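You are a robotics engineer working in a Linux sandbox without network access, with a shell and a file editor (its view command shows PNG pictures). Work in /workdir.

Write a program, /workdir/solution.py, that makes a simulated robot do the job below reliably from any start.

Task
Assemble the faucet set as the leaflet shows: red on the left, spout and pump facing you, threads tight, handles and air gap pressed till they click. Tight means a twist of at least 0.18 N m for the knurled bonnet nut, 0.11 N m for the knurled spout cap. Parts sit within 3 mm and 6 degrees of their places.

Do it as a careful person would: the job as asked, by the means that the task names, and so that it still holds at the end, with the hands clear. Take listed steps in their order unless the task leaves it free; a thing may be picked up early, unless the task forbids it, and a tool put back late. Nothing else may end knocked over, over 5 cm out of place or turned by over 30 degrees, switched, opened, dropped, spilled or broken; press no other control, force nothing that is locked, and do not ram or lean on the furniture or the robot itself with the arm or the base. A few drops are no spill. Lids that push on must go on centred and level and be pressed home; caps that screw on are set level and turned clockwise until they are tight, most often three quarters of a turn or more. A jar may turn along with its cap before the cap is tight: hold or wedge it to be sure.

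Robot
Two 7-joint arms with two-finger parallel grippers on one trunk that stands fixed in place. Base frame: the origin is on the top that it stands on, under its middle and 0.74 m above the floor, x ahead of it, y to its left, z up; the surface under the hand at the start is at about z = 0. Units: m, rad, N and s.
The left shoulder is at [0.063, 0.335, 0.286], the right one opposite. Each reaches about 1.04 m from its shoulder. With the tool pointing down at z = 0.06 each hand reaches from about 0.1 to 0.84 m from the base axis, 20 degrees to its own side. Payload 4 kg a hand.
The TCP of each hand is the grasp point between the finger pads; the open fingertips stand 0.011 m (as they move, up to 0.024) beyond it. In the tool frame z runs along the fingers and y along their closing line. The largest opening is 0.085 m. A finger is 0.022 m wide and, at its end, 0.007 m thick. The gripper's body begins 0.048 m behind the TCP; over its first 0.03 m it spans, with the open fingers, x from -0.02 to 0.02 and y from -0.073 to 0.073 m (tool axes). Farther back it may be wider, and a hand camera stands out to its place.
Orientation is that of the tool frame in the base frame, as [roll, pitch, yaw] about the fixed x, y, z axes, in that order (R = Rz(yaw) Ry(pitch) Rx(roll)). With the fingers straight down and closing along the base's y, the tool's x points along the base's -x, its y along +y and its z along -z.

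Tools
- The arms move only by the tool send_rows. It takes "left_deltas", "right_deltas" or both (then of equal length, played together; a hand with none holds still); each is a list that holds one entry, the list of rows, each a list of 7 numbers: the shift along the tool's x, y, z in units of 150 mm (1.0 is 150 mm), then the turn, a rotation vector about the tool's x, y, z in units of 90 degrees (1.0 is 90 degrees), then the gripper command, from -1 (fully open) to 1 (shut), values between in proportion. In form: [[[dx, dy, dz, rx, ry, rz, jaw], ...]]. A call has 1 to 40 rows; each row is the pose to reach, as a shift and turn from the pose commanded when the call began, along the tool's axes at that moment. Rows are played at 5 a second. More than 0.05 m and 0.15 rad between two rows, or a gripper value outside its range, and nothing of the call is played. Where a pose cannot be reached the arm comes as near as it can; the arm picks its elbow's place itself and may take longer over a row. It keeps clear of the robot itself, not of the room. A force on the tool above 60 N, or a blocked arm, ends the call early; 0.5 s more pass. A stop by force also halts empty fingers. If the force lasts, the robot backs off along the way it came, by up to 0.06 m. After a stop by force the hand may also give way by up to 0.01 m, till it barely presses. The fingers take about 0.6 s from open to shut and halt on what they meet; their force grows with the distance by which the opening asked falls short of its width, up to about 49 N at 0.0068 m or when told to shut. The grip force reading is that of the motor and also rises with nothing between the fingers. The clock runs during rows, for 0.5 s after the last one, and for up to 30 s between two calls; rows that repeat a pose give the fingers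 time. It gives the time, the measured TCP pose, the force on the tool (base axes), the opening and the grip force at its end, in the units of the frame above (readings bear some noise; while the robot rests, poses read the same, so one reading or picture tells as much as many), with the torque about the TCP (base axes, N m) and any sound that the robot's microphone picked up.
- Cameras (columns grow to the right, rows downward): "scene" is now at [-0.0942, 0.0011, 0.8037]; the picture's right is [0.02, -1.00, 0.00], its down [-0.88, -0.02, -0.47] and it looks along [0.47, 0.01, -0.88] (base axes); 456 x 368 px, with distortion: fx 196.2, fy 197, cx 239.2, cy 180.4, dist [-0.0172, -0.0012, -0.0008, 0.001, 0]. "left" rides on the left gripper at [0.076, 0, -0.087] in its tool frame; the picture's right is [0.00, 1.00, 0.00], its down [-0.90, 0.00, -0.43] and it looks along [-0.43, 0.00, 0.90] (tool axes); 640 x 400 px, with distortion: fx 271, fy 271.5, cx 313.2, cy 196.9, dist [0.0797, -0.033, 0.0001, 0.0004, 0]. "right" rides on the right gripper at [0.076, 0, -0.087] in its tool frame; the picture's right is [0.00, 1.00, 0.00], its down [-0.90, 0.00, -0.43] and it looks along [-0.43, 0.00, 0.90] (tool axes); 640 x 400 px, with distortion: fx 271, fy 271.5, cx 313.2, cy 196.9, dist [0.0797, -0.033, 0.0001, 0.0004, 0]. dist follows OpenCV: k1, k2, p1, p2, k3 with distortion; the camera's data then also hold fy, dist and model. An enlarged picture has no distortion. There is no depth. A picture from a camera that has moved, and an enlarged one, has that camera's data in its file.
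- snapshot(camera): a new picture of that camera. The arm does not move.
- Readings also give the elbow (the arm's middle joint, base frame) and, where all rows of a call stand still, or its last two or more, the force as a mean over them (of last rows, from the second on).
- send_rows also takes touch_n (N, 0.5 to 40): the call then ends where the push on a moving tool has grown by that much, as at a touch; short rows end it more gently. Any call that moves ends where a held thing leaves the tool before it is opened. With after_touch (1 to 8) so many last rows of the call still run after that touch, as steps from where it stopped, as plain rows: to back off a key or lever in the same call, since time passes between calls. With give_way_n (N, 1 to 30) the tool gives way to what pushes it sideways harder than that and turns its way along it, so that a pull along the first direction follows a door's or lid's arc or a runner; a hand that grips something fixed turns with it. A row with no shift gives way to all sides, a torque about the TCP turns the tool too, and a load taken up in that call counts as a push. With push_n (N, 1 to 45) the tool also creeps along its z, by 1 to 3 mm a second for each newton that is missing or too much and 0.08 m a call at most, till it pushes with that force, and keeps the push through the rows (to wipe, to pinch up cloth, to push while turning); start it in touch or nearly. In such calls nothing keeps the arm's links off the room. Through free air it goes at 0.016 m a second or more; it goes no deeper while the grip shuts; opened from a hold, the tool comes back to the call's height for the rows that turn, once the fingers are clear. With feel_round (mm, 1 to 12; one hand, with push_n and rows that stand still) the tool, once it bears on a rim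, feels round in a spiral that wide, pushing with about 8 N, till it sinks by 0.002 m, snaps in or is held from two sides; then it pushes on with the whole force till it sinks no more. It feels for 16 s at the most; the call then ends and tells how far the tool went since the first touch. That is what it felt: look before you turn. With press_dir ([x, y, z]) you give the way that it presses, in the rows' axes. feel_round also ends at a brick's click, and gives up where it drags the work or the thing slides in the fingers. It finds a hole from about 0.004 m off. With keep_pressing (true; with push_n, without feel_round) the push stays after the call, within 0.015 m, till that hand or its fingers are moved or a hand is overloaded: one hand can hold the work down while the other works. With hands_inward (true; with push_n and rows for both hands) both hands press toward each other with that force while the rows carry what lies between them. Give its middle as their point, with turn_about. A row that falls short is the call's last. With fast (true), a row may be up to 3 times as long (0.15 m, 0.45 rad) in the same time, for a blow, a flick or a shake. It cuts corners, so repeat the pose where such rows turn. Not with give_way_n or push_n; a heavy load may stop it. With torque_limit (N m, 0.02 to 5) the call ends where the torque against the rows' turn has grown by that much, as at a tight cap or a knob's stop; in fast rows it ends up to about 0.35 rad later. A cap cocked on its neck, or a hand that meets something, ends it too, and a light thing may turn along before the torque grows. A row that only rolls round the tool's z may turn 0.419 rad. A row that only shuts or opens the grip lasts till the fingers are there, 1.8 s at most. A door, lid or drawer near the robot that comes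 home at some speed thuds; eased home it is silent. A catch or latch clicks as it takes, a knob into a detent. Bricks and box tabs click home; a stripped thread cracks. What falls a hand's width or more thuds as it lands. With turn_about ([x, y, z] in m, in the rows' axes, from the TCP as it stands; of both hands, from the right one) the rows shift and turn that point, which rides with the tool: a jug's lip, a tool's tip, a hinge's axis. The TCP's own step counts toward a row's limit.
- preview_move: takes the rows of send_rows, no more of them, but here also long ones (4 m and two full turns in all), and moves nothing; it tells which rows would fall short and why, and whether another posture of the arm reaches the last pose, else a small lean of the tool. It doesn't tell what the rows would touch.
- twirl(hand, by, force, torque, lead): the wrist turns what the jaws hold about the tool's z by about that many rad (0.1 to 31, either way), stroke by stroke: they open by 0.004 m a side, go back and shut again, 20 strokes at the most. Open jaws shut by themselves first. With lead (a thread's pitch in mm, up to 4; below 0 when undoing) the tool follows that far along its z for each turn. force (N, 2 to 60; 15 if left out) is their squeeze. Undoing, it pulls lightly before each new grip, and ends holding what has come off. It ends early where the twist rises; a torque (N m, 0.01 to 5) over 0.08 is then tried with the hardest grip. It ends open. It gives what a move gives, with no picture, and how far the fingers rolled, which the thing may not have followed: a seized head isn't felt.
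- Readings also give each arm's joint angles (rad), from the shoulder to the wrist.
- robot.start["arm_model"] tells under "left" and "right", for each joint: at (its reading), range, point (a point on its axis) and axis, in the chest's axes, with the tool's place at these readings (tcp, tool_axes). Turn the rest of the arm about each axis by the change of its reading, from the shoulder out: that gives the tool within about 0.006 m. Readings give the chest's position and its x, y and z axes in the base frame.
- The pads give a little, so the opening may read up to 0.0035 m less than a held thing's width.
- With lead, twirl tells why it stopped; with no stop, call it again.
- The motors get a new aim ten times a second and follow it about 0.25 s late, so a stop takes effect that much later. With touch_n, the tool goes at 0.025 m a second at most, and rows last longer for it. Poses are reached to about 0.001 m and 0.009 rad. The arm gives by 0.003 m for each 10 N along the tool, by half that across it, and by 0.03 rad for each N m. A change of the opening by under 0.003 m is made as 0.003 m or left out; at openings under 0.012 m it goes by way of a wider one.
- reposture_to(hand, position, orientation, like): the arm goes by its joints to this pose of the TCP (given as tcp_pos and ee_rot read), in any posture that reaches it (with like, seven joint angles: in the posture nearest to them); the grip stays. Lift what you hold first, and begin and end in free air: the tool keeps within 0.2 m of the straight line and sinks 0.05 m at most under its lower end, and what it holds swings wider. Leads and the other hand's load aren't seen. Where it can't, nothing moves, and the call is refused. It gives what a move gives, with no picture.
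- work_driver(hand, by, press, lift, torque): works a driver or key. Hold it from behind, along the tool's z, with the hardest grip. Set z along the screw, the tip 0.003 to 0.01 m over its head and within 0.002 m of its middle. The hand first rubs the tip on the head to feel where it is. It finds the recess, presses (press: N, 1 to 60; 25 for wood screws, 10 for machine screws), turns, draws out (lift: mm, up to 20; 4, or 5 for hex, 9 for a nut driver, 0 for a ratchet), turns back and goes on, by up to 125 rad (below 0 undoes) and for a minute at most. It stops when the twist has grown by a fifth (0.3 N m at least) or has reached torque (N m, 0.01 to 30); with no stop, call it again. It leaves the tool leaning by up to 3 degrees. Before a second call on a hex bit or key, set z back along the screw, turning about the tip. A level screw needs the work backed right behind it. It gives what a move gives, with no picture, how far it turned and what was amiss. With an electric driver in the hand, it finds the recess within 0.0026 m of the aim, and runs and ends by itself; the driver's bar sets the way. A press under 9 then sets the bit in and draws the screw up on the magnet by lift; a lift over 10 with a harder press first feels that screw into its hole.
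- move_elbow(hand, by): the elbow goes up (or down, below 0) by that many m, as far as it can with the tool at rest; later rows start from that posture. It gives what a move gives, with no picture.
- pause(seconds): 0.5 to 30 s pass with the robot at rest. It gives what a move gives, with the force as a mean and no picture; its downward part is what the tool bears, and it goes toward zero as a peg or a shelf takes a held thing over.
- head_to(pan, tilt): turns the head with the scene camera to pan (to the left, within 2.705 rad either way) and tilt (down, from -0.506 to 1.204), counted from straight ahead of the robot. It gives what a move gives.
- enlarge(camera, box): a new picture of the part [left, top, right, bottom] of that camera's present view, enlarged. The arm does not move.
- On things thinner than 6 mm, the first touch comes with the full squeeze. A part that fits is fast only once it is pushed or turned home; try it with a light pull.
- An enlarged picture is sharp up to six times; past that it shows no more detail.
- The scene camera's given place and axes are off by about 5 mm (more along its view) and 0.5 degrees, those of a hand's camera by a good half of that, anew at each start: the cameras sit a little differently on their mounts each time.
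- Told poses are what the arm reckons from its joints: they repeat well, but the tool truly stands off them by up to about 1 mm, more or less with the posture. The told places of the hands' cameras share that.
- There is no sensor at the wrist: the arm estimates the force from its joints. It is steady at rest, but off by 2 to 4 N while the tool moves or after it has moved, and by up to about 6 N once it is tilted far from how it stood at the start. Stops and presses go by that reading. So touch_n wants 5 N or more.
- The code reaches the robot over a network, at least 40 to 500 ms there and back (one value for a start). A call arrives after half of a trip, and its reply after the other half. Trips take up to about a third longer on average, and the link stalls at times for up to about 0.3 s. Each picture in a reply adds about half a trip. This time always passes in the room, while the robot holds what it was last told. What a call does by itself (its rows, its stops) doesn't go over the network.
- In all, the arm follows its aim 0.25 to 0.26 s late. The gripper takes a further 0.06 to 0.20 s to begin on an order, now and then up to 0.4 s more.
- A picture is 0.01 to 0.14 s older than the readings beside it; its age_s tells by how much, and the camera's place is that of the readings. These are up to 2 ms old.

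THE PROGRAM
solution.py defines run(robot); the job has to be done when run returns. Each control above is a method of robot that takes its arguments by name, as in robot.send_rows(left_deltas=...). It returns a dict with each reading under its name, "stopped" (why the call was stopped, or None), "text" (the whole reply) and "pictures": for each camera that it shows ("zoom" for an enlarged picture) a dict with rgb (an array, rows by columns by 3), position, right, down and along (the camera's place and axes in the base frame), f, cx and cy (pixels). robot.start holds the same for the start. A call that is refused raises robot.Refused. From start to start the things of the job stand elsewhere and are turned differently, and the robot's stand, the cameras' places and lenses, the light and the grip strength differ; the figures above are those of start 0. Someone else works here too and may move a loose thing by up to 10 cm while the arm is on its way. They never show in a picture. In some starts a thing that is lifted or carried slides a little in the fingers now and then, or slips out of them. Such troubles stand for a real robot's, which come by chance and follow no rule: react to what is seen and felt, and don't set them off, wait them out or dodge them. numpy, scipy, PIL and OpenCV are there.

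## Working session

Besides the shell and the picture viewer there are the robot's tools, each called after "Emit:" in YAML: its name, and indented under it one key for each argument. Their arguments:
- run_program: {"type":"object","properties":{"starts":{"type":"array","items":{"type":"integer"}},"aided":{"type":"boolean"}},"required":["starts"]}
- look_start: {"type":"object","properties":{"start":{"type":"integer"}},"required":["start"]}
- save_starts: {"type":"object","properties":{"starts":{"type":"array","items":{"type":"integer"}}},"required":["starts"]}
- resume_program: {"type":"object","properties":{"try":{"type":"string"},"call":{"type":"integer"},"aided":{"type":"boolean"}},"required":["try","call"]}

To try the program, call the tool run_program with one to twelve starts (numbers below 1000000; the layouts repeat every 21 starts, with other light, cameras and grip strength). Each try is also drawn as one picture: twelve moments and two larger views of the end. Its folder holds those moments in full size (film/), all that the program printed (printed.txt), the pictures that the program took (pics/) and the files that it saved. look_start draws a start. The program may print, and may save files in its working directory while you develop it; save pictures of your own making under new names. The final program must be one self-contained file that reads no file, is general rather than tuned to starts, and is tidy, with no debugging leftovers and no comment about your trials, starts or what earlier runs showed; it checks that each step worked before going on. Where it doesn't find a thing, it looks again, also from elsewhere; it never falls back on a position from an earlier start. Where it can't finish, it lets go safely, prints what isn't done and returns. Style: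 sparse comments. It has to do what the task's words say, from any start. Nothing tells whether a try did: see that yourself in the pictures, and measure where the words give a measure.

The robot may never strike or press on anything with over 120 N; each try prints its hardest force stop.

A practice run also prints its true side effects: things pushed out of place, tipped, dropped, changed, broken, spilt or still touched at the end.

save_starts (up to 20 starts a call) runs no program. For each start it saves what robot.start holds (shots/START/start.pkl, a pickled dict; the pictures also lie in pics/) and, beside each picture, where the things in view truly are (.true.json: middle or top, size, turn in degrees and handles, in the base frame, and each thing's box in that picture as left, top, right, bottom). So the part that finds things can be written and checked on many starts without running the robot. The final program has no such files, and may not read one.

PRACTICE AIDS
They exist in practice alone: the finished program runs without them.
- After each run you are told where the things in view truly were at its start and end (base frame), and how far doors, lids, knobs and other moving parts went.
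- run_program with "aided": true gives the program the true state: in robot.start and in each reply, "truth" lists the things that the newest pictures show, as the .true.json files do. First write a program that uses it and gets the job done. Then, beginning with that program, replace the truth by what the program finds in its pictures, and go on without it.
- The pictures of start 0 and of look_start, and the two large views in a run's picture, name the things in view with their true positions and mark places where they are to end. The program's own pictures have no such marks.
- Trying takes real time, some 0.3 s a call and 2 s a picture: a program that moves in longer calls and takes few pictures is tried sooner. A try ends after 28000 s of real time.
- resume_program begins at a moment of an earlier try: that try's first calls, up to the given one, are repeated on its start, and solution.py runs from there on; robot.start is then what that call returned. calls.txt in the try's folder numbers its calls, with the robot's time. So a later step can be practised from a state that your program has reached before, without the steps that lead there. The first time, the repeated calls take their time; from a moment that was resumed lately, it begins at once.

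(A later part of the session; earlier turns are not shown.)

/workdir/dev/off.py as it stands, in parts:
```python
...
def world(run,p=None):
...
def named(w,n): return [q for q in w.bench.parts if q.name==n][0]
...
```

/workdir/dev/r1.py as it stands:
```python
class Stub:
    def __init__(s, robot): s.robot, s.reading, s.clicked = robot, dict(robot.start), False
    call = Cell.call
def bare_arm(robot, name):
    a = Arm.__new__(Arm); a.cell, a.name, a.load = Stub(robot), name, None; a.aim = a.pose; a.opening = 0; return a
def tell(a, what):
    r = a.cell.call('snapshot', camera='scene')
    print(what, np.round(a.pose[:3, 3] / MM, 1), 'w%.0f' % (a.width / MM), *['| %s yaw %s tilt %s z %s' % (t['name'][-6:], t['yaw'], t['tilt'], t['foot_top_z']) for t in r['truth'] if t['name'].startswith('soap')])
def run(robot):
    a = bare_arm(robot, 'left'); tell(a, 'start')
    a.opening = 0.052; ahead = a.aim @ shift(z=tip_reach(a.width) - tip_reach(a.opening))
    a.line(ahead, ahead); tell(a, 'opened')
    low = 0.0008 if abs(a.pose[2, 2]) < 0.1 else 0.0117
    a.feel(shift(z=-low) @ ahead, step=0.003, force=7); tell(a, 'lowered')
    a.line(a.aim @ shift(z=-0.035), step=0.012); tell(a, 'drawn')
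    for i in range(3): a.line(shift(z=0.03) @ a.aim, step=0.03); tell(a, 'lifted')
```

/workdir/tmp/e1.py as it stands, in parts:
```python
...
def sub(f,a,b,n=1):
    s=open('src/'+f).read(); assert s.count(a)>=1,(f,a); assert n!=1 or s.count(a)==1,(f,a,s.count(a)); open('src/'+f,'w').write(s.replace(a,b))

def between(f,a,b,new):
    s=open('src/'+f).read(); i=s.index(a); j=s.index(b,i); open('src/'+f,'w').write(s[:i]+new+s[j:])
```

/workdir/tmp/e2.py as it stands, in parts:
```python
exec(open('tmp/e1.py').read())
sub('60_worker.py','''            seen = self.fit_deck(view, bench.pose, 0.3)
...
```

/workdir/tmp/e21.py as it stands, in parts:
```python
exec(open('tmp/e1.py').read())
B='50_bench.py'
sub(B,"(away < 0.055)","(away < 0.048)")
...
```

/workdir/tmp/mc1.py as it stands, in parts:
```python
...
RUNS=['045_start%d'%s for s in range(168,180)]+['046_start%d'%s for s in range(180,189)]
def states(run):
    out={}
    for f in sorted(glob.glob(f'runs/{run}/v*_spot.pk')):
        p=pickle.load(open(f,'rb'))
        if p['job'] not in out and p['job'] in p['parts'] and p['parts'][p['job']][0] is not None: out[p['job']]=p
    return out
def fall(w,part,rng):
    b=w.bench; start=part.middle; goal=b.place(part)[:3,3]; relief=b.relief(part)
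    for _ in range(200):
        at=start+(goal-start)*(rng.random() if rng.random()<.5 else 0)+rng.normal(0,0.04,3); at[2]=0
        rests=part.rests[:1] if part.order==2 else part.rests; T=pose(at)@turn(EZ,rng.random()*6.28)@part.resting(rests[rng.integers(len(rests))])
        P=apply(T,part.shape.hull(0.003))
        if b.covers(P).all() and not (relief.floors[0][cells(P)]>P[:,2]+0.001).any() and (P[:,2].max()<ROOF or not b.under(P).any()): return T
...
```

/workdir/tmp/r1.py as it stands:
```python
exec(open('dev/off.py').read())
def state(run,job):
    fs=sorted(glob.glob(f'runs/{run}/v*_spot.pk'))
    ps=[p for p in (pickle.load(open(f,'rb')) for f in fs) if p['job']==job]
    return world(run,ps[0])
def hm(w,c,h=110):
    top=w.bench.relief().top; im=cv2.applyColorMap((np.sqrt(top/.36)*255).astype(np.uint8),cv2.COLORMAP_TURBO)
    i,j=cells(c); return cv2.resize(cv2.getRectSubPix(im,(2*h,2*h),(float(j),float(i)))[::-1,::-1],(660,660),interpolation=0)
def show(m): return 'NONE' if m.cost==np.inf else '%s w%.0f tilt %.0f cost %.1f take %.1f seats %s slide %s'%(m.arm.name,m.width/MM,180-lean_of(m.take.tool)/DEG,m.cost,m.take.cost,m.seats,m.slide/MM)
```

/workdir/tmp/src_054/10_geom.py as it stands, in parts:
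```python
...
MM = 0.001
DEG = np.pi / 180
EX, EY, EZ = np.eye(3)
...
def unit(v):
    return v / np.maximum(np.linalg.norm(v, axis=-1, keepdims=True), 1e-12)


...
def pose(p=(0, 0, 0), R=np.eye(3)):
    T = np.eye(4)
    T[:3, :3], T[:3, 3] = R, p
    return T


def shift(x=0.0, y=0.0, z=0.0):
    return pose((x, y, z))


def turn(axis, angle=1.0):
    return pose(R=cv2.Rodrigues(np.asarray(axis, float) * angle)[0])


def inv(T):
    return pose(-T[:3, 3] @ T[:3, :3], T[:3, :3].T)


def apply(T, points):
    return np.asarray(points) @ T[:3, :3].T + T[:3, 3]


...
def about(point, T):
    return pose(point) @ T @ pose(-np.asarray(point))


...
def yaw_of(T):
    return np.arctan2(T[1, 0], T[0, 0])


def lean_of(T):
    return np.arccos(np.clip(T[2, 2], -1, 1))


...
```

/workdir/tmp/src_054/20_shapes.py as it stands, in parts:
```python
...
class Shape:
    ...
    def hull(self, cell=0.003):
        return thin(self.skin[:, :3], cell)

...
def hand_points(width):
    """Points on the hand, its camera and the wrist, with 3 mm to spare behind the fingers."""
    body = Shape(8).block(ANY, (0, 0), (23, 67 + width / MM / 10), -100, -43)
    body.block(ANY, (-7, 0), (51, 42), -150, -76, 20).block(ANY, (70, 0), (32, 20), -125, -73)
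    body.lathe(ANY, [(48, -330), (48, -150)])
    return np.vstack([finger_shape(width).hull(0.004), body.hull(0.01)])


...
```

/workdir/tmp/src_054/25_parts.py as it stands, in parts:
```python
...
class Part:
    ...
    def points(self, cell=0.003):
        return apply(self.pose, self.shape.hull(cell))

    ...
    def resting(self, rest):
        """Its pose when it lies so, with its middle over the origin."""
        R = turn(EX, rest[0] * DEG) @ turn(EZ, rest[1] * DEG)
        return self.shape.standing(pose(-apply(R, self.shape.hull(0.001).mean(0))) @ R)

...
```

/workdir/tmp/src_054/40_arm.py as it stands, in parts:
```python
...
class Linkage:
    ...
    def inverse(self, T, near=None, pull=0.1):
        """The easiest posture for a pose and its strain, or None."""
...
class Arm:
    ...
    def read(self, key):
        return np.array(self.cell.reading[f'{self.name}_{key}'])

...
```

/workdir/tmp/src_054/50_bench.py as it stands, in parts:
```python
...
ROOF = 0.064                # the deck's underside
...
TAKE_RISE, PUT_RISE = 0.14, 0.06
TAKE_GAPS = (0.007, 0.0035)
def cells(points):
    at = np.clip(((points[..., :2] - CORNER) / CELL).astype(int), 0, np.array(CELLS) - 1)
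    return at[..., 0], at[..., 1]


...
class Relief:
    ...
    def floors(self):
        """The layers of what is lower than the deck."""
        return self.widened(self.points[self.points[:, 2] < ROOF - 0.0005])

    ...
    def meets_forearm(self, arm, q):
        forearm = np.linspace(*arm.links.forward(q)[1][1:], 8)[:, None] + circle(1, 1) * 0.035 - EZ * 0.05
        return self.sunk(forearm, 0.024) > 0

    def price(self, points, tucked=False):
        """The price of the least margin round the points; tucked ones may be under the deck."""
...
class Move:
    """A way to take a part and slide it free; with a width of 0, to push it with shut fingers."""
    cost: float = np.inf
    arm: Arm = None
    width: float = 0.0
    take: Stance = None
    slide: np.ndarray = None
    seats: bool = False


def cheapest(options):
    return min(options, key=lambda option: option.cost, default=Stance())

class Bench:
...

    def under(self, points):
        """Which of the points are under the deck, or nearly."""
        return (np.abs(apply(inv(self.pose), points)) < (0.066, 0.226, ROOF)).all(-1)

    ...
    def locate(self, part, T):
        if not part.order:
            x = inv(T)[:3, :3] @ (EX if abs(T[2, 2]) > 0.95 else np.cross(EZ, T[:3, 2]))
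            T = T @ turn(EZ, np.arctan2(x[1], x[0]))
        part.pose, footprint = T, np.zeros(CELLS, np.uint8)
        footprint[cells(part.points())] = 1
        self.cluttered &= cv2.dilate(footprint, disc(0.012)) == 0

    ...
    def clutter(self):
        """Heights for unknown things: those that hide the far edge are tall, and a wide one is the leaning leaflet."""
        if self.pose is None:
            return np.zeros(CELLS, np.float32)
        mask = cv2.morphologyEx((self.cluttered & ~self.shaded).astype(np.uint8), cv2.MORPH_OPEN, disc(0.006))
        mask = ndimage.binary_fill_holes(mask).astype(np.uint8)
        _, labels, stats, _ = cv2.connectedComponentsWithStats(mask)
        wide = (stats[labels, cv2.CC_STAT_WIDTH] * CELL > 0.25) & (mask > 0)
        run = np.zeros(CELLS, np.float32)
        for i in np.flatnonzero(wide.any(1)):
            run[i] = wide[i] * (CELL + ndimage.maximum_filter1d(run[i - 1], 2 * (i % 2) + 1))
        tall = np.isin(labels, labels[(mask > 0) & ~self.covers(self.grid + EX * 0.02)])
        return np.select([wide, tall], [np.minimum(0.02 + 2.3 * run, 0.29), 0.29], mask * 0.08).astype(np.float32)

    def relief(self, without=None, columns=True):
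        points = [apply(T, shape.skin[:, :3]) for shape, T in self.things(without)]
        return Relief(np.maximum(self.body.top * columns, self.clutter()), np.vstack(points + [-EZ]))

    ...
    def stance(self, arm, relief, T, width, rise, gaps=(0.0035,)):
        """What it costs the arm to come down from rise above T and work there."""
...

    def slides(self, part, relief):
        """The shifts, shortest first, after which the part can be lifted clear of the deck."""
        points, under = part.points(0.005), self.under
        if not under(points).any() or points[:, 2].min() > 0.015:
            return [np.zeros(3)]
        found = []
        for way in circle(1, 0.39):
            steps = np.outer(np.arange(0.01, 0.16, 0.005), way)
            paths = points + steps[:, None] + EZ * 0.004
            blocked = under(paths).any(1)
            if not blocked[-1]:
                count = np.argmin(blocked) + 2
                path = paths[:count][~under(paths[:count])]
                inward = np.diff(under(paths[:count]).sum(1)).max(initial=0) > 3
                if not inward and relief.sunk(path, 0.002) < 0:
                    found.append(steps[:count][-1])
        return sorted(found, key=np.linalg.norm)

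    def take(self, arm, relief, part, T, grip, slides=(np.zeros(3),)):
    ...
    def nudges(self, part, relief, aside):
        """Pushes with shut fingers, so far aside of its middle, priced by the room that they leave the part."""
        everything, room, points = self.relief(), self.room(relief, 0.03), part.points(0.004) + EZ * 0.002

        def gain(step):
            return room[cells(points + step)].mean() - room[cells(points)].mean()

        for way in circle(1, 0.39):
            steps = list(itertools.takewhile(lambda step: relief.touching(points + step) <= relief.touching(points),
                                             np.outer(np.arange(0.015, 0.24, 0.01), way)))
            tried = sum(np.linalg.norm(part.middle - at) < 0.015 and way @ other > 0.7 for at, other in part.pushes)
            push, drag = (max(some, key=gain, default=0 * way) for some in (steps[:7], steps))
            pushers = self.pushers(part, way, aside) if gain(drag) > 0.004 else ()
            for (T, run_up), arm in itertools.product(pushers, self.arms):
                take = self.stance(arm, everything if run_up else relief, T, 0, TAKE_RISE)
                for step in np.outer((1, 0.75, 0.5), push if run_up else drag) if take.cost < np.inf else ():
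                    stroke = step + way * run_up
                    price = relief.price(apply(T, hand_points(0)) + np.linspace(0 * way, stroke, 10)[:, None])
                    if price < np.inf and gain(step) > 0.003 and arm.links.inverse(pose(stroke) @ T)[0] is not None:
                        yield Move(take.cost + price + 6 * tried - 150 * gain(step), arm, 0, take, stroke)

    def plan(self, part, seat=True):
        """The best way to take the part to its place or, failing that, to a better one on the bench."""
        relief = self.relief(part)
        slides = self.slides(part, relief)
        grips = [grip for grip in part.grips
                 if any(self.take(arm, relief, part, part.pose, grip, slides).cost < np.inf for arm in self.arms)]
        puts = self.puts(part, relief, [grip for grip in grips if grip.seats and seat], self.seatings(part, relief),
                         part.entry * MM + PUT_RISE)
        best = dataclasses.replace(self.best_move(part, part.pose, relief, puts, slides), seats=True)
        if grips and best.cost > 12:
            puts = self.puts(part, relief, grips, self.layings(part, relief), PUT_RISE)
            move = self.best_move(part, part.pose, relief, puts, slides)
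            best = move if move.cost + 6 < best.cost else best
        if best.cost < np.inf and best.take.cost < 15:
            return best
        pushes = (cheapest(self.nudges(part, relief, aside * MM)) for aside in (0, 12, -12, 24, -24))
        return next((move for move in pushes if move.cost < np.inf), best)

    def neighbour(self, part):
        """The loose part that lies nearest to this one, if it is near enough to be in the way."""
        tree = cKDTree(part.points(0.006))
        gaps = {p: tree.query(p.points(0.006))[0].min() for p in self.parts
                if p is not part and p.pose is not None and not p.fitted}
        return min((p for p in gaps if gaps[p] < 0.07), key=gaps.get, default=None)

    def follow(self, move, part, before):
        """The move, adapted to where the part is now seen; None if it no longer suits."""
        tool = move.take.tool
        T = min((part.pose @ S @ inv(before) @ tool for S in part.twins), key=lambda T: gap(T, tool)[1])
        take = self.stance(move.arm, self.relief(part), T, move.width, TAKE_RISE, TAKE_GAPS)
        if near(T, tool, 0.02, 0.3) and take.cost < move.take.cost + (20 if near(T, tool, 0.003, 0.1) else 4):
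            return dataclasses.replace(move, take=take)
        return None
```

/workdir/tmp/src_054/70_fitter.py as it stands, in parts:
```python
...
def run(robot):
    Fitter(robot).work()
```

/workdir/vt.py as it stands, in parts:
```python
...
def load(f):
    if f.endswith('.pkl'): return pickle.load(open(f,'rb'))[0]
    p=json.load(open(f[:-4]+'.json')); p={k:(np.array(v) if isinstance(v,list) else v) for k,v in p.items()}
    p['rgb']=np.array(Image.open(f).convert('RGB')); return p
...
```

```bash
cd /workdir && cat > tmp/r4.py <<'EOF'
exec(open('tmp/mc1.py').read())
cases=[c for h in (0,1) for c in pickle.load(open('tmp/mc1_%d.pk'%h,'rb')) if c[3]==np.inf]
for run,job,T,*_ in cases:
    if (run[-3:],job) not in (('174','spout cap'),('172','air gap cap'),('169','cold cartridge'),('171','spout cap'),('171','cold bonnet nut'),('174','air gap cap')): continue
    w=world(run,states(run)[job]); part=named(w,job); b=w.bench; b.locate(part,T); r=b.relief(part)
    sl=b.slides(part,r); print(run,job,(apply(inv(b.pose),part.middle)/MM).round(),'slides',len(sl))
    import collections; why=collections.Counter()
    for g in part.grips:
        for S in part.twins:
            X=T@S@g.tool
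            if X[2,2]>0.05: continue
            entry,tucked=b.entry(X,g.width+0.014); hand=hand_points(g.width+0.007); tilt=round(180-lean_of(X)/DEG)
            if r.price(apply(X,hand),tucked)==np.inf: continue
            if r.price(apply((X+entry)/2,hand),tucked)==np.inf: why[tilt,'half']+=1; continue
            if r.price(apply(entry,hand))==np.inf: why[tilt,'entry']+=1; continue
            for a in w.arms:
                q,_=a.links.inverse(X)
                why[tilt,'ik' if q is None else 'forearm' if r.meets_forearm(a,q) else 'hover' if b.stance(a,r,X,g.width,TAKE_RISE,TAKE_GAPS).cost==np.inf else 'ok']+=1
    print(sorted(why.items()))
EOF
OMP_NUM_THREADS=1 python3 tmp/r4.py
```

```text
045_start172 air gap cap [-50. -21.  10.] slides 5
[]
045_start174 spout cap [-53. -38.   9.] slides 7
[]
045_start174 air gap cap [-28.  83.  10.] slides 10
[]
045_start169 cold cartridge [-52. -93.  15.] slides 8
[]
045_start171 cold bonnet nut [-58. 160.  10.] slides 7
[]
045_start171 spout cap [-50. -29.  18.] slides 7
[]
```

```bash
cd /workdir && cat > tmp/r5.py <<'EOF'
exec(open('tmp/mc1.py').read())
cases=[c for h in (0,1) for c in pickle.load(open('tmp/mc1_%d.pk'%h,'rb')) if c[3]==np.inf]
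for run,job,T,*_ in cases:
    if (run[-3:],job) not in (('174','spout cap'),('172','air gap cap'),('169','cold cartridge'),('171','spout cap')): continue
    w=world(run,states(run)[job]); part=named(w,job); b=w.bench; b.locate(part,T); r=b.relief(part)
    print(run,job,(apply(inv(b.pose),part.middle)/MM).round(), sorted({round(180-lean_of(T@g.tool)/DEG) for g in part.grips}))
    res=[]
    for g in part.grips:
        for S in part.twins:
            X=T@S@g.tool
            if X[2,2]>0.05: continue
            entry,tucked=b.entry(X,g.width+0.014); hand=hand_points(g.width+0.007); P=apply(X,hand); at,z=cells(P),P[:,2]-0.001
            bad=~((r.layers[0][at]<z)|((r.floors[0][at]<z)&(z<ROOF-0.003)))
            res.append((bad.sum(),round(180-lean_of(X)/DEG),tucked,(hand[bad].mean(0)/MM).round(),(apply(inv(b.pose),P[bad]).mean(0)/MM).round(),X[2,0].round(2),r.floors[0][at][bad].max(initial=0)))
    for x in sorted(res,key=lambda x:x[0])[:5]: print(x)
EOF
OMP_NUM_THREADS=1 python3 tmp/r5.py
```

```text
045_start172 air gap cap [-50. -21.  10.] [0, 15, 30, 45, 60, 75, 90, 105, 120, 135, 150, 165, 180]
(np.int64(21), 60, True, array([ 20.,  46., -54.]), array([-57., -92.,  69.]), np.float64(0.87), np.float32(0.0))
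(np.int64(27), 60, True, array([ 16., -60., -69.]), array([-140.,   -2.,   72.]), np.float64(0.87), np.float32(0.0))
(np.int64(47), 60, True, array([ 15.,  47., -62.]), array([ -42., -100.,   69.]), np.float64(0.87), np.float32(0.063))
(np.int64(48), 60, True, array([ 21., -38., -81.]), array([-135.,   -3.,   83.]), np.float64(0.87), np.float32(0.0))
(np.int64(78), 45, True, array([-21.,   6., -87.]), array([-108.,    1.,  103.]), np.float64(-0.71), np.float32(0.0))
045_start174 spout cap [-53. -38.   9.] [0, 15, 30, 45, 60, 75, 90, 105, 120, 135, 150, 165, 180]
(np.int64(6), 60, True, array([ 22.,  61., -54.]), array([ -57., -119.,   69.]), np.float64(0.87), np.float32(0.0))
(np.int64(16), 60, True, array([ 17., -68., -71.]), array([-145.,   -4.,   73.]), np.float64(0.87), np.float32(0.0))
(np.int64(39), 60, True, array([ 15.,  53., -63.]), array([ -49., -121.,   68.]), np.float64(0.87), np.float32(0.063))
(np.int64(61), 60, True, array([ 76.,  -8., -85.]), array([-149., -124.,   -0.]), np.float64(-0.87), np.float32(0.0))
(np.int64(62), 60, True, array([ 14.,  45., -69.]), array([ -37., -120.,   70.]), np.float64(0.87), np.float32(0.063))
045_start169 cold cartridge [-52. -93.  15.] [79, 83, 86, 90, 94, 97, 101, 103, 104, 105, 165]
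(np.int64(11), 15, True, array([ -4., -29.,  -8.]), array([ -76., -130.,   36.]), np.float64(-0.26), np.float32(0.063))
(np.int64(12), 21, True, array([ 5., 12., 25.]), array([-87., -92.,  -1.]), np.float64(-0.26), np.float32(0.0))
(np.int64(12), 30, True, array([ 9., -1., 25.]), array([ -87., -104.,   -1.]), np.float64(-0.5), np.float32(0.0))
(np.int64(14), 15, True, array([-5.,  9., 13.]), array([ -85., -112.,   13.]), np.float64(0.26), np.float32(0.0))
(np.int64(14), 21, False, array([ -5., -13.,  25.]), array([-87., -92.,  -1.]), np.float64(0.26), np.float32(0.0))
045_start171 spout cap [-50. -29.  18.] [90, 180]
(np.int64(44), 60, True, array([ 14., -57., -84.]), array([-147.,   -7.,   83.]), np.float64(0.87), np.float32(0.36))
(np.int64(54), 75, True, array([ -39.,  -13., -108.]), array([-180.,  -67.,   13.]), np.float64(0.97), np.float32(0.36))
(np.int64(86), 75, True, array([-18., -23., -92.]), array([-68.,  84.,  30.]), np.float64(0.97), np.float32(0.063))
(np.int64(90), 60, True, array([ 38.,  30., -96.]), array([-172.,  -46.,   43.]), np.float64(-0.87), np.float32(0.36))
(np.int64(109), 75, True, array([  72.,    5., -104.]), array([-181.,  -75.,  -19.]), np.float64(-0.97), np.float32(0.36))
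```

```bash
cd /workdir && python3 - <<'EOF'
exec(open('tmp/e1.py').read())
sub('50_bench.py','''    """A way to take a part and slide it free; with a width of 0, to push it with shut fingers."""
''','''    """A way to take a part and slide it free; with a width of 0, to push it; with a twist, to turn it by a pinch."""
''')
sub('50_bench.py','''    seats: bool = False


def cheapest''','''    seats: bool = False
    twist: np.ndarray = None


def cheapest''')
sub('50_bench.py','''    def plan(self, part, seat=True):''','''    def pinches(self, part, relief, angle):
        """Grips that lie askew to the part by the angle, and so turn it to where it can be taken."""
        everything = self.relief()
        for arm, grip in itertools.product(self.arms, part.grips if 0.8 < lean_of(part.pose) < 2.3 else ()):
            twist = about(apply(part.pose @ grip.tool, EZ * 0.018), turn(EZ, angle))
            move = self.take(arm, relief, part, twist @ part.pose, grip) if abs(grip.tool[2, 1]) < 0.5 else Move()
            for width in grip.width + np.arange(0.006, 0.04, 0.006) if move.cost < np.inf else ():
                take = self.stance(arm, everything, move.take.tool, width, TAKE_RISE)
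                yield Move(move.cost + take.cost + 100 * width, arm, width, take, move.slide, twist=twist)

    def plan(self, part, seat=True):''')
sub('50_bench.py','''        pushes = (cheapest(self.nudges(part, relief, aside * MM)) for aside in (0, 12, -12, 24, -24))
        return next((move for move in pushes if move.cost < np.inf), best)
''','''        helps = [self.nudges(part, relief, aside * MM) for aside in (0, 12, -12, 24, -24)]
        helps += [self.pinches(part, relief, way * angle * DEG) for angle in range(10, 60, 10) for way in (1, -1) if not grips]
        return next((move for move in map(cheapest, helps) if move.cost < np.inf), best)
''')
between('50_bench.py','    def neighbour(self, part):','    def follow(','''    def neighbour(self, part):
        """The nearest loose part that hems this one in, by itself or by way of others, and can be moved."""
        row = [part]
        for link in row:
            tree = cKDTree(link.points(0.006))
            gaps = {p: tree.query(p.points(0.006))[0].min() for p in self.parts
                    if p not in row and p.pose is not None and not p.fitted}
            for other in sorted((p for p in gaps if gaps[p] < 0.12), key=gaps.get):
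                if self.plan(other, False).cost < np.inf:
                    return other
                row.append(other)
        return None

''')
EOF
cat > tmp/r6.py <<'EOF'
exec(open('tmp/r1.py').read())
w=state('045_start174','cold cartridge'); b=w.bench; c=named(w,'cold cartridge'); pl=named(w,'deck plate'); h=named(w,'hot handle')
off=b.pose[:3,3]-[0.365,0.05,0]; c.handled=True
def sh(m): return show(m)+(' twist %.0f open %.0f'%(yaw_of(m.twist)/DEG,m.take.opening/MM) if m.cost<np.inf and m.twist is not None else '')
for x,y,yaw in [(0.462,-0.052,37)]+[(0.467,-0.10,a) for a in range(0,180,15)]:
    T=shift(x+off[0],y+off[1])@turn(EZ,yaw*DEG+np.pi/2)@c.resting((82,0))
    b.locate(c,T); t=time.time(); m=b.plan(c); print(x,y,yaw,sh(m),'%.0fs'%(time.time()-t), getattr(b.neighbour(c),'name',None) if m.cost==np.inf else '')
    if m.cost<np.inf and m.twist is not None:
        b.locate(c,m.twist@c.pose); print('    then',sh(b.plan(c)))
EOF
OMP_NUM_THREADS=1 python3 tmp/r6.py
```

```text
0.462 -0.052 37 NONE 6s hot handle
0.467 -0.1 0 right w9 tilt 8 cost 26.1 take 16.0 seats True slide [0. 0. 0.] 13s 
0.467 -0.1 15 right w9 tilt 17 cost 12.7 take 2.6 seats True slide [0. 0. 0.] 12s 
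0.467 -0.1 30 right w15 tilt 17 cost 17.8 take 6.1 seats False slide [0. 0. 0.] twist -10 open 22 2s 
    then right w9 tilt 17 cost 16.2 take 6.1 seats True slide [0. 0. 0.]
0.467 -0.1 45 left w15 tilt 16 cost 36.7 take 16.0 seats False slide [0. 0. 0.] twist -10 open 22 3s 
    then right w9 tilt 16 cost 21.8 take 16.2 seats True slide [0. 0. 0.]
0.467 -0.1 60 left w21 tilt 16 cost 37.3 take 16.0 seats False slide [0. 0. 0.] twist -30 open 28 3s 
    then left w0 tilt 0 cost 31.1 take 16.0 seats False slide [ 15.69 -37.88   0.  ]
0.467 -0.1 75 NONE 5s cold handle
0.467 -0.1 90 NONE 5s cold handle
0.467 -0.1 105 NONE 5s cold handle
0.467 -0.1 120 NONE 5s cold handle
0.467 -0.1 135 NONE 5s cold handle
0.467 -0.1 150 left w33 tilt 8 cost 19.5 take 6.0 seats False slide [0. 0. 0.] twist 30 open 40 3s 
    then right w9 tilt 8 cost 12.2 take 6.1 seats True slide [0. 0. 0.]
0.467 -0.1 165 NONE 5s cold handle
```

```bash
cd /workdir && python3 - <<'EOF'
import glob,json
for k in range(21):
    for f in sorted(glob.glob('shots/%d/**/*.true.json'%k,recursive=True)):
        d=json.load(open(f)); d=d if isinstance(d,list) else d.get('things',d)
        l=[t for t in d if 'leaflet' in t['name']]
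        if l: print(k,{a:b for a,b in l[0].items() if a not in('box','name')}); break
EOF
```

```text
3 {'centre': [0.685, 0.052, 0.133], 'size': [0.42, 0.193, 0.265], 'yaw': -90.0, 'tilt': 0, 'foot_top_z': [0.0, 0.265]}
4 {'centre': [0.659, -0.066, 0.133], 'size': [0.42, 0.193, 0.265], 'yaw': -91.0, 'tilt': 0, 'foot_top_z': [0.0, 0.265]}
5 {'centre': [0.647, -0.11, 0.133], 'size': [0.42, 0.193, 0.265], 'yaw': -91.0, 'tilt': 0, 'foot_top_z': [0.0, 0.265]}
6 {'centre': [0.607, -0.004, 0.133], 'size': [0.42, 0.193, 0.265], 'yaw': -91.0, 'tilt': 0, 'foot_top_z': [0.0, 0.265]}
7 {'centre': [0.628, -0.018, 0.133], 'size': [0.42, 0.193, 0.265], 'yaw': -88.0, 'tilt': 0, 'foot_top_z': [0.0, 0.265]}
9 {'centre': [0.672, 0.024, 0.133], 'size': [0.42, 0.193, 0.265], 'yaw': -98.0, 'tilt': 0, 'foot_top_z': [0.0, 0.265]}
10 {'centre': [0.654, 0.006, 0.133], 'size': [0.42, 0.193, 0.265], 'yaw': -92.0, 'tilt': 0, 'foot_top_z': [0.0, 0.265]}
13 {'centre': [0.674, 0.008, 0.133], 'size': [0.42, 0.193, 0.265], 'yaw': -82.0, 'tilt': 0, 'foot_top_z': [0.0, 0.265]}
14 {'centre': [0.603, 0.22, 0.133], 'size': [0.42, 0.193, 0.265], 'yaw': -92.0, 'tilt': 0, 'foot_top_z': [0.0, 0.265]}
15 {'centre': [0.652, -0.142, 0.133], 'size': [0.42, 0.193, 0.265], 'yaw': -93.0, 'tilt': 0, 'foot_top_z': [0.0, 0.265]}
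16 {'centre': [0.662, 0.059, 0.133], 'size': [0.42, 0.193, 0.265], 'yaw': -79.0, 'tilt': 0, 'foot_top_z': [0.0, 0.265]}
17 {'centre': [0.622, -0.111, 0.133], 'size': [0.42, 0.193, 0.265], 'yaw': -98.0, 'tilt': 0, 'foot_top_z': [0.0, 0.265]}
18 {'centre': [0.558, 0.188, 0.133], 'size': [0.42, 0.193, 0.265], 'yaw': -105.0, 'tilt': 0, 'foot_top_z': [0.0, 0.265]}
19 {'centre': [0.672, -0.131, 0.133], 'size': [0.42, 0.193, 0.265], 'yaw': -82.0, 'tilt': 0, 'foot_top_z': [0.0, 0.265]}
```

```bash
cd /workdir && python3 - <<'EOF'
exec(open('tmp/e1.py').read())
sub('50_bench.py','np.minimum(0.02 + 2.3 * run, 0.29)','np.minimum(0.012 + 2 * run, 0.29)')
EOF
OMP_NUM_THREADS=1 python3 tmp/r6.py
```

```text
0.462 -0.052 37 NONE 5s hot handle
0.467 -0.1 0 right w9 tilt 8 cost 26.1 take 16.0 seats True slide [0. 0. 0.] 13s 
0.467 -0.1 15 right w9 tilt 17 cost 12.7 take 2.6 seats True slide [0. 0. 0.] 22s 
0.467 -0.1 30 right w9 tilt 16 cost 9.3 take 3.7 seats True slide [0. 0. 0.] 1s 
0.467 -0.1 45 left w15 tilt 16 cost 27.7 take 16.0 seats False slide [0. 0. 0.] twist -10 open 22 2s 
    then right w9 tilt 16 cost 12.9 take 7.2 seats True slide [0. 0. 0.]
0.467 -0.1 60 left w27 tilt 7 cost 27.8 take 16.0 seats False slide [0. 0. 0.] twist -30 open 34 3s 
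    then left w0 tilt 15 cost 17.9 take 2.5 seats False slide [ 12.44 -30.03   0.  ]
0.467 -0.1 75 left w64 tilt 17 cost 19.3 take 16.2 seats False slide [0. 0. 0.] 14s 
0.467 -0.1 90 NONE 5s cold handle
0.467 -0.1 105 right w56 tilt 8 cost 22.4 take 6.0 seats False slide [0. 0. 0.] twist 50 open 63 5s 
    then right w0 tilt 15 cost 21.2 take 6.0 seats False slide [15.21 36.72  0.  ]
0.467 -0.1 120 right w50 tilt 8 cost 13.7 take 2.5 seats False slide [0. 0. 0.] twist 40 open 57 4s 
    then right w0 tilt 15 cost 11.4 take 6.0 seats False slide [12.34 29.8   0.  ]
0.467 -0.1 135 right w38 tilt 8 cost 19.5 take 6.0 seats False slide [0. 0. 0.] twist 20 open 45 2s 
    then right w38 tilt 8 cost 12.5 take 2.5 seats False slide [0. 0. 0.] twist 10 open 45
0.467 -0.1 150 right w32 tilt 8 cost 38.9 take 16.0 seats False slide [0. 0. 0.] twist 10 open 39 2s 
    then right w38 tilt 8 cost 19.5 take 6.0 seats False slide [0. 0. 0.] twist 10 open 45
0.467 -0.1 165 left w32 tilt 8 cost 38.9 take 16.0 seats False slide [0. 0. 0.] twist 10 open 39 2s 
    then left w32 tilt 8 cost 38.9 take 16.0 seats False slide [0. 0. 0.] twist 10 open 39
```

```bash
cd /workdir && python3 - <<'EOF'
exec(open('tmp/e1.py').read())
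sub('50_bench.py','''            steps = np.outer(np.arange(0.01, 0.16, 0.005), way)''','''            steps = np.outer(np.arange(0.004, 0.16, 0.004), way)''')
sub('50_bench.py','''                count = np.argmin(blocked) + 2''','''                count = np.argmin(blocked) + 1''')
between('50_bench.py','''            push, drag = (max(some''','''    def pinches(''','''            push, drag = (max(some, key=gain, default=0 * way) for some in (steps[:7], steps))
            if lane := gain(push) <= 0.004 < gain(drag):
                push = steps[:7][-1]
            pushers = self.pushers(part, way, aside) if gain(drag) > 0.004 else ()
            for (T, run_up), arm in itertools.product(pushers, self.arms):
                take = self.stance(arm, everything if run_up else relief, T, 0, TAKE_RISE)
                for step in np.outer((1, 0.75, 0.5), push if run_up else drag) if take.cost < np.inf else ():
                    stroke = step + way * run_up
                    price = relief.price(apply(T, hand_points(0)) + np.linspace(0 * way, stroke, 10)[:, None])
                    useful = gain(step) > (-0.003 if lane and run_up else 0.003)
                    if price < np.inf and useful and arm.links.inverse(pose(stroke) @ T)[0] is not None:
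                        yield Move(take.cost + price + 6 * tried - 150 * gain(step), arm, 0, take, stroke)

''')
EOF
cat >> tmp/r1.py <<'EOF'
def sh(m): return show(m)+(' twist %.0f open %.0f'%(yaw_of(m.twist)/DEG,m.take.opening/MM) if m.cost<np.inf and getattr(m,'twist',None) is not None else '')
def chain(b,part,n=14,log=False):
    steps=[]
    for _ in range(n):
        p,m=part,b.plan(part)
        if m.cost==np.inf:
            p=b.neighbour(part)
            if p is None: return False,steps
            m=b.plan(p,False)
            if m.cost==np.inf: return False,steps
        if log: print('   ',p.name,(p.middle/MM).round(),sh(m),flush=True)
        tag='' if p is part else p.name+':'
        if getattr(m,'twist',None) is not None: b.locate(p,m.twist@p.pose); steps.append(tag+'twist')
        elif not m.width: p.pushes+=((p.middle,unit(m.slide)),); b.locate(p,pose(m.slide-unit(m.slide)*0.009)@p.pose); steps.append(tag+'push')
        elif p is part: return True,steps
        else: p.pose=None; steps.append(tag+'away')
    return False,steps
EOF
cat > tmp/r6.py <<'EOF'
exec(open('tmp/r1.py').read())
for x,y,yaw in ([(0.462,-0.052,37)]+[(0.467,-0.10,a) for a in range(45,180,15)])[int(sys.argv[1])::2]:
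    w=state('045_start174','cold cartridge'); b=w.bench; c=named(w,'cold cartridge')
    off=b.pose[:3,3]-[0.365,0.05,0]; c.handled=True
    T=shift(x+off[0],y+off[1])@turn(EZ,yaw*DEG+np.pi/2)@c.resting((82,0))
    b.locate(c,T); t=time.time(); print(x,y,yaw,chain(b,c,log=True),'%.0fs'%(time.time()-t),flush=True)
EOF
for h in 0 1; do OMP_NUM_THREADS=1 timeout 560 python3 tmp/r6.py $h > tmp/o$h.txt 2>&1 & done; wait; cat tmp/o0.txt tmp/o1.txt
```

```text
    hot handle [472. 317.  31.] left w49 tilt 0 cost 0.8 take 0.0 seats False slide [0. 0. 0.]
    deck plate [456. 102.  14.] left w0 tilt 0 cost 3.4 take 2.6 seats False slide [  0. 175.   0.]
    cold cartridge [461. -52.  13.] left w33 tilt 16 cost 8.1 take 0.8 seats False slide [0. 0. 0.] twist -10 open 40
    cold cartridge [457. -47.  13.] right w9 tilt 16 cost 6.6 take 0.9 seats True slide [0. 0. 0.]
0.462 -0.052 37 (True, ['hot handle:away', 'deck plate:push', 'twist']) 51s
    cold cartridge [ 466. -100.   13.] left w27 tilt 7 cost 27.8 take 16.0 seats False slide [0. 0. 0.] twist -30 open 34
    cold cartridge [453. -90.  13.] right w9 tilt 7 cost 12.1 take 6.4 seats True slide [2.83 2.83 0.  ]
0.467 -0.1 60 (True, ['twist']) 26s
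    cold handle [ 437. -217.   31.] right w49 tilt 15 cost 1.2 take 0.3 seats False slide [0. 0. 0.]
    cold cartridge [ 467. -100.   13.] left w0 tilt 15 cost 12.2 take 6.0 seats False slide [ -0.  -43.5   0. ]
    cold cartridge [ 467. -135.   13.] left w0 tilt 15 cost 2.2 take 0.9 seats False slide [ -0. -90.   0.]
    cold cartridge [ 467. -216.   13.] right w64 tilt 8 cost 4.2 take 0.6 seats False slide [0. 0. 0.]
0.467 -0.1 90 (True, ['cold handle:away', 'push', 'push']) 57s
    cold cartridge [ 467. -100.   13.] right w50 tilt 8 cost 13.7 take 2.5 seats False slide [0. 0. 0.] twist 40 open 57
    cold cartridge [ 461. -106.   13.] right w0 tilt 15 cost 11.4 take 6.0 seats False slide [12.34 29.8   0.  ]
    cold cartridge [470. -84.  13.] left w38 tilt 8 cost 19.5 take 6.0 seats False slide [0. 0. 0.] twist 20 open 45
    cold cartridge [469. -88.  13.] left w20 tilt 8 cost 10.7 take 6.0 seats False slide [1.53 3.7  0.  ]
0.467 -0.1 120 (True, ['twist', 'push', 'twist']) 30s
    cold cartridge [ 468. -100.   13.] right w32 tilt 8 cost 38.9 take 16.0 seats False slide [0. 0. 0.] twist 10 open 39
    cold cartridge [ 467. -101.   13.] right w38 tilt 8 cost 19.5 take 6.0 seats False slide [0. 0. 0.] twist 10 open 45
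    cold cartridge [ 466. -103.   13.] left w38 tilt 8 cost 19.5 take 6.0 seats False slide [0. 0. 0.] twist 10 open 45
    cold cartridge [ 465. -106.   13.] left w26 tilt 8 cost 38.3 take 16.0 seats False slide [0. 0. 0.] twist 10 open 33
    cold cartridge [ 465. -108.   13.] left w32 tilt 8 cost 38.9 take 16.0 seats False slide [0. 0. 0.] twist 10 open 39
    cold cartridge [ 466. -110.   13.] left w32 tilt 8 cost 38.9 take 16.0 seats False slide [0. 0. 0.] twist -10 open 39
    cold cartridge [ 465. -108.   13.] left w32 tilt 8 cost 38.9 take 16.0 seats False slide [0. 0. 0.] twist 10 open 39
    cold cartridge [ 466. -110.   13.] left w32 tilt 8 cost 38.9 take 16.0 seats False slide [0. 0. 0.] twist -10 open 39
    cold cartridge [ 465. -108.   13.] left w32 tilt 8 cost 38.9 take 16.0 seats False slide [0. 0. 0.] twist 10 open 39
    cold cartridge [ 466. -110.   13.] left w32 tilt 8 cost 38.9 take 16.0 seats False slide [0. 0. 0.] twist -10 open 39
    cold cartridge [ 465. -108.   13.] left w32 tilt 8 cost 38.9 take 16.0 seats False slide [0. 0. 0.] twist 10 open 39
    cold cartridge [ 466. -110.   13.] left w32 tilt 8 cost 38.9 take 16.0 seats False slide [0. 0. 0.] twist -10 open 39
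    cold cartridge [ 465. -108.   13.] left w32 tilt 8 cost 38.9 take 16.0 seats False slide [0. 0. 0.] twist 10 open 39
    cold cartridge [ 466. -110.   13.] left w32 tilt 8 cost 38.9 take 16.0 seats False slide [0. 0. 0.] twist -10 open 39
0.467 -0.1 150 (False, ['twist', 'twist', 'twist', 'twist', 'twist', 'twist', 'twist', 'twist', 'twist', 'twist', 'twist', 'twist', 'twist', 'twist']) 39s
    cold cartridge [ 466. -100.   13.] left w15 tilt 16 cost 27.7 take 16.0 seats False slide [0. 0. 0.] twist -10 open 22
    cold cartridge [462. -96.  13.] right w9 tilt 16 cost 12.9 take 7.2 seats True slide [0. 0. 0.]
0.467 -0.1 45 (True, ['twist']) 15s
    cold cartridge [ 466. -100.   13.] left w64 tilt 17 cost 19.3 take 16.2 seats False slide [0. 0. 0.]
0.467 -0.1 75 (True, []) 21s
    cold cartridge [ 467. -100.   13.] right w56 tilt 8 cost 22.4 take 6.0 seats False slide [0. 0. 0.] twist 50 open 63
    cold cartridge [ 458. -106.   13.] right w0 tilt 15 cost 21.2 take 6.0 seats False slide [15.21 36.72  0.  ]
    cold cartridge [470. -77.  13.] left w38 tilt 8 cost 39.5 take 16.0 seats False slide [0. 0. 0.] twist 20 open 45
    cold cartridge [468. -81.  13.] left w32 tilt 8 cost 38.9 take 16.0 seats False slide [0. 0. 0.] twist 10 open 39
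    cold cartridge [468. -84.  13.] left w32 tilt 8 cost 38.9 take 16.0 seats False slide [0. 0. 0.] twist -10 open 39
    cold cartridge [468. -81.  13.] left w32 tilt 8 cost 38.9 take 16.0 seats False slide [0. 0. 0.] twist 10 open 39
    cold cartridge [468. -84.  13.] left w32 tilt 8 cost 38.9 take 16.0 seats False slide [0. 0. 0.] twist -10 open 39
    cold cartridge [468. -81.  13.] left w32 tilt 8 cost 38.9 take 16.0 seats False slide [0. 0. 0.] twist 10 open 39
    cold cartridge [468. -84.  13.] left w32 tilt 8 cost 38.9 take 16.0 seats False slide [0. 0. 0.] twist -10 open 39
    cold cartridge [468. -81.  13.] left w32 tilt 8 cost 38.9 take 16.0 seats False slide [0. 0. 0.] twist 10 open 39
    cold cartridge [468. -84.  13.] left w32 tilt 8 cost 38.9 take 16.0 seats False slide [0. 0. 0.] twist -10 open 39
    cold cartridge [468. -81.  13.] left w32 tilt 8 cost 38.9 take 16.0 seats False slide [0. 0. 0.] twist 10 open 39
    cold cartridge [468. -84.  13.] left w32 tilt 8 cost 38.9 take 16.0 seats False slide [0. 0. 0.] twist -10 open 39
    cold cartridge [468. -81.  13.] left w32 tilt 8 cost 38.9 take 16.0 seats False slide [0. 0. 0.] twist 10 open 39
0.467 -0.1 105 (False, ['twist', 'push', 'twist', 'twist', 'twist', 'twist', 'twist', 'twist', 'twist', 'twist', 'twist', 'twist', 'twist', 'twist']) 47s
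    cold cartridge [ 468. -100.   13.] right w38 tilt 8 cost 19.5 take 6.0 seats False slide [0. 0. 0.] twist 20 open 45
    cold cartridge [ 465. -103.   13.] right w38 tilt 8 cost 12.5 take 2.5 seats False slide [0. 0. 0.] twist 10 open 45
    cold cartridge [ 464. -105.   13.] left w38 tilt 8 cost 12.5 take 2.5 seats False slide [0. 0. 0.] twist 10 open 45
    cold cartridge [ 463. -107.   13.] left w38 tilt 8 cost 12.5 take 2.5 seats False slide [0. 0. 0.] twist 10 open 45
    cold cartridge [ 463. -109.   13.] left w38 tilt 8 cost 19.5 take 6.0 seats False slide [0. 0. 0.] twist 10 open 45
    cold cartridge [ 463. -111.   13.] left w20 tilt 8 cost 10.7 take 6.0 seats False slide [ -0. -60.   0.]
0.467 -0.1 135 (True, ['twist', 'twist', 'twist', 'twist', 'twist']) 34s
    cold cartridge [468. -99.  13.] left w32 tilt 8 cost 38.9 take 16.0 seats False slide [0. 0. 0.] twist 10 open 39
    cold cartridge [ 467. -101.   13.] left w32 tilt 8 cost 38.9 take 16.0 seats False slide [0. 0. 0.] twist 10 open 39
    cold cartridge [ 467. -103.   13.] left w20 tilt 8 cost 20.7 take 16.0 seats False slide [ -0. -72.   0.]
0.467 -0.1 165 (True, ['twist', 'twist']) 25s
```

```bash
cd /workdir && python3 - <<'EOF'
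exec(open('tmp/e1.py').read())
sub('50_bench.py','''    def under(self, points):
        """Which of the points are under the deck, or nearly."""
        return (np.abs(apply(inv(self.pose), points)) < (0.066, 0.226, ROOF)).all(-1)''','''    def under(self, points, margin=0.006):
        """Which of the points are under the deck, or nearly."""
        return (np.abs(apply(inv(self.pose), points)) < (0.06 + margin, 0.22 + margin, ROOF)).all(-1)''')
sub('50_bench.py','''    def slides(self, part, relief):
        """The shifts, shortest first, after which the part can be lifted clear of the deck."""
        points, under = part.points(0.005), self.under
''','''    def slides(self, part, T, relief):
        """The shifts, the best first, after which the part at T can be lifted clear of the deck."""
        points, under = apply(T, part.shape.hull(0.005)), self.under
''')
sub('50_bench.py','''        return sorted(found, key=np.linalg.norm)
''','''        return sorted(found, key=np.linalg.norm) + [np.zeros(3)] * (not under(points, 0.003).any())
''')
sub('50_bench.py','slides = self.slides(part, relief)','slides = self.slides(part, part.pose, relief)')
between('50_bench.py','    def pinches(','    def plan(','''    def pinches(self, part, relief, angle):
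        """Grips that lie askew to the part by the angle, and so turn it to where it can be taken."""
        everything = self.relief()
        for grip in [grip for grip in part.grips if 0.8 < lean_of(part.pose) < 2.3 and abs(grip.tool[2, 1]) < 0.5]:
            twist = about(apply(part.pose @ grip.tool, EZ * 0.018), turn(EZ, angle))
            slides = self.slides(part, twist @ part.pose, relief)
            for move in (self.take(arm, relief, part, twist @ part.pose, grip, slides) for arm in self.arms):
                for width in grip.width + np.arange(0.006, 0.04, 0.006) if move.cost < np.inf else ():
                    take = self.stance(move.arm, everything, move.take.tool, width, TAKE_RISE)
                    yield Move(move.cost + take.cost + 100 * width, move.arm, width, take, move.slide, twist=twist)

''')
EOF
for h in 0 1; do OMP_NUM_THREADS=1 timeout 560 python3 tmp/r6.py $h > tmp/o$h.txt 2>&1 & done; wait; cat tmp/o0.txt tmp/o1.txt | cut -c1-150
```

```text
    hot handle [472. 317.  31.] left w49 tilt 0 cost 0.8 take 0.0 seats False slide [0. 0. 0.]
    deck plate [456. 102.  14.] left w0 tilt 0 cost 3.4 take 2.6 seats False slide [  0. 175.   0.]
    cold cartridge [461. -52.  13.] left w33 tilt 16 cost 8.1 take 0.8 seats False slide [0. 0. 0.] twist -10 open 40
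    cold cartridge [457. -47.  13.] right w9 tilt 16 cost 6.6 take 0.9 seats True slide [0. 0. 0.]
0.462 -0.052 37 (True, ['hot handle:away', 'deck plate:push', 'twist']) 47s
    cold cartridge [ 466. -100.   13.] left w27 tilt 7 cost 27.8 take 16.0 seats False slide [2.83 2.83 0.  ] twist -30 open 34
    cold cartridge [453. -90.  13.] right w9 tilt 7 cost 12.1 take 6.4 seats True slide [2.83 2.83 0.  ]
0.467 -0.1 60 (True, ['twist']) 18s
    cold handle [ 437. -217.   31.] right w49 tilt 15 cost 1.2 take 0.3 seats False slide [0. 0. 0.]
    cold cartridge [ 467. -100.   13.] left w0 tilt 15 cost 12.2 take 6.0 seats False slide [ -0.  -43.5   0. ]
    cold cartridge [ 467. -135.   13.] left w0 tilt 15 cost 2.2 take 0.9 seats False slide [ -0. -90.   0.]
    cold cartridge [ 467. -216.   13.] right w64 tilt 8 cost 4.2 take 0.6 seats False slide [0. 0. 0.]
0.467 -0.1 90 (True, ['cold handle:away', 'push', 'push']) 46s
    cold handle [ 437. -217.   31.] right w49 tilt 15 cost 1.2 take 0.3 seats False slide [0. 0. 0.]
    cold cartridge [ 467. -100.   13.] right w0 tilt 15 cost 5.2 take 2.5 seats False slide [ -0. -90.   0.]
    cold cartridge [ 467. -181.   13.] right w0 tilt 15 cost -0.8 take 2.6 seats False slide [-34.44 -83.15   0.  ]
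    cold cartridge [ 436. -256.   13.] right w9 tilt 7 cost 5.9 take 0.3 seats True slide [0. 0. 0.]
0.467 -0.1 120 (True, ['cold handle:away', 'push', 'push']) 27s
    cold cartridge [ 468. -100.   13.] right w32 tilt 8 cost 38.9 take 16.0 seats False slide [0. 0. 0.] twist 10 open 39
    cold cartridge [ 467. -101.   13.] left w20 tilt 8 cost 20.8 take 16.1 seats False slide [0. 0. 0.]
0.467 -0.1 150 (True, ['twist']) 14s
    cold cartridge [ 466. -100.   13.] left w15 tilt 16 cost 27.7 take 16.0 seats False slide [0. 0. 0.] twist -10 open 22
    cold cartridge [462. -96.  13.] right w9 tilt 16 cost 12.9 take 7.2 seats True slide [0. 0. 0.]
0.467 -0.1 45 (True, ['twist']) 23s
    cold cartridge [ 466. -100.   13.] left w64 tilt 17 cost 19.3 take 16.2 seats False slide [0. 0. 0.]
0.467 -0.1 75 (True, []) 16s
    cold handle [ 437. -217.   31.] right w49 tilt 15 cost 1.2 take 0.3 seats False slide [0. 0. 0.]
    cold cartridge [ 467. -100.   13.] right w0 tilt 15 cost 12.1 take 6.0 seats False slide [ -0. -81.   0.]
    cold cartridge [ 467. -172.   13.] left w64 tilt 8 cost 6.8 take 3.8 seats False slide [0. 0. 0.]
0.467 -0.1 105 (True, ['cold handle:away', 'push']) 42s
    cold cartridge [ 468. -100.   13.] right w38 tilt 8 cost 19.5 take 6.0 seats False slide [0. 0. 0.] twist 20 open 45
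    cold cartridge [ 465. -103.   13.] left w20 tilt 8 cost 10.9 take 6.1 seats False slide [0. 0. 0.]
0.467 -0.1 135 (True, ['twist']) 14s
    cold cartridge [468. -99.  13.] left w20 tilt 8 cost 20.8 take 16.1 seats False slide [0. 0. 0.]
0.467 -0.1 165 (True, []) 17s
```

```bash
cd /workdir && cat > tmp/mc3.py <<'EOF'
# hard falls: no grip at all
exec(open('tmp/mc1.py').read())
half,count=map(int,sys.argv[1:3]); out=[]; n=0
for run in RUNS[half::2]:
    rng=np.random.default_rng(1000+int(run[-3:]))
    for job,p in states(run).items():
        w=world(run,p); part=named(w,job); b=w.bench; r=b.relief(part); P0=part.pose; b.relief=lambda *a: r
        for i in range(count):
            part.pose=P0; T=fall(w,part,rng)
            if T is None: continue
            part.pose=T
            if b.under(part.middle,-0.005): continue
            n+=1; sl=b.slides(part,T,r)
            if not any(b.take(a,r,part,T,g,sl).cost<np.inf for g in sorted(part.grips,key=lambda g:g.cost) for a in w.arms):
                out.append((run,job,T)); print(n,run,job,(apply(inv(b.pose),part.middle)/MM).round(),'lean %.0f'%(lean_of(T)/DEG),flush=True)
    pickle.dump(out,open('tmp/mc3_%d.pk'%half,'wb'))
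print('total',n)
EOF
for h in 0 1; do OMP_NUM_THREADS=1 timeout 570 python3 tmp/mc3.py $h 8 > tmp/mc3_$h.txt 2>&1 & done; wait; tail -n 3 tmp/mc3_?.txt; wc -l tmp/mc3_?.txt
```

```text
==> tmp/mc3_0.txt <==
993 046_start188 spout cap [-63. -92.  18.] lean 90
1020 046_start188 air gap cap [-57. 193.  17.] lean 90
total 1044

==> tmp/mc3_1.txt <==
915 046_start187 air gap cap [-63.  66.  10.] lean 0
922 046_start187 pump collar [82. 76. 20.] lean 69
total 940
  49 tmp/mc3_0.txt
  41 tmp/mc3_1.txt
  90 total
```

```bash
cd /workdir && cat > tmp/mc4.py <<'EOF'
exec(open('tmp/mc1.py').read())
half=int(sys.argv[1]); cases=[c for h in (0,1) for c in pickle.load(open('tmp/mc3_%d.pk'%h,'rb'))]
S=functools.cache(states); pick=list(map(int,sys.argv[2:])) or range(len(cases))
for i in pick[half::2]:
    run,job,T=cases[i]
    w=world(run,S(run)[job]); part=named(w,job); b=w.bench; b.locate(part,T); part.handled=True; t=time.time(); at=(apply(inv(b.pose),part.middle)/MM).round()
    print(i,run,job,at,'lean %.0f'%(lean_of(T)/DEG),*chain(b,part,8),'%.0fs'%(time.time()-t),flush=True)
EOF
for h in 0 1; do OMP_NUM_THREADS=1 python3 tmp/mc4.py $h > tmp/mc4_$h.txt 2>&1 & done; wait; sort -n tmp/mc4_?.txt
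```

```text
Still running in the background as job /tmp/bash_jobs.1000/15438bce54f9 (pid 15098).
```

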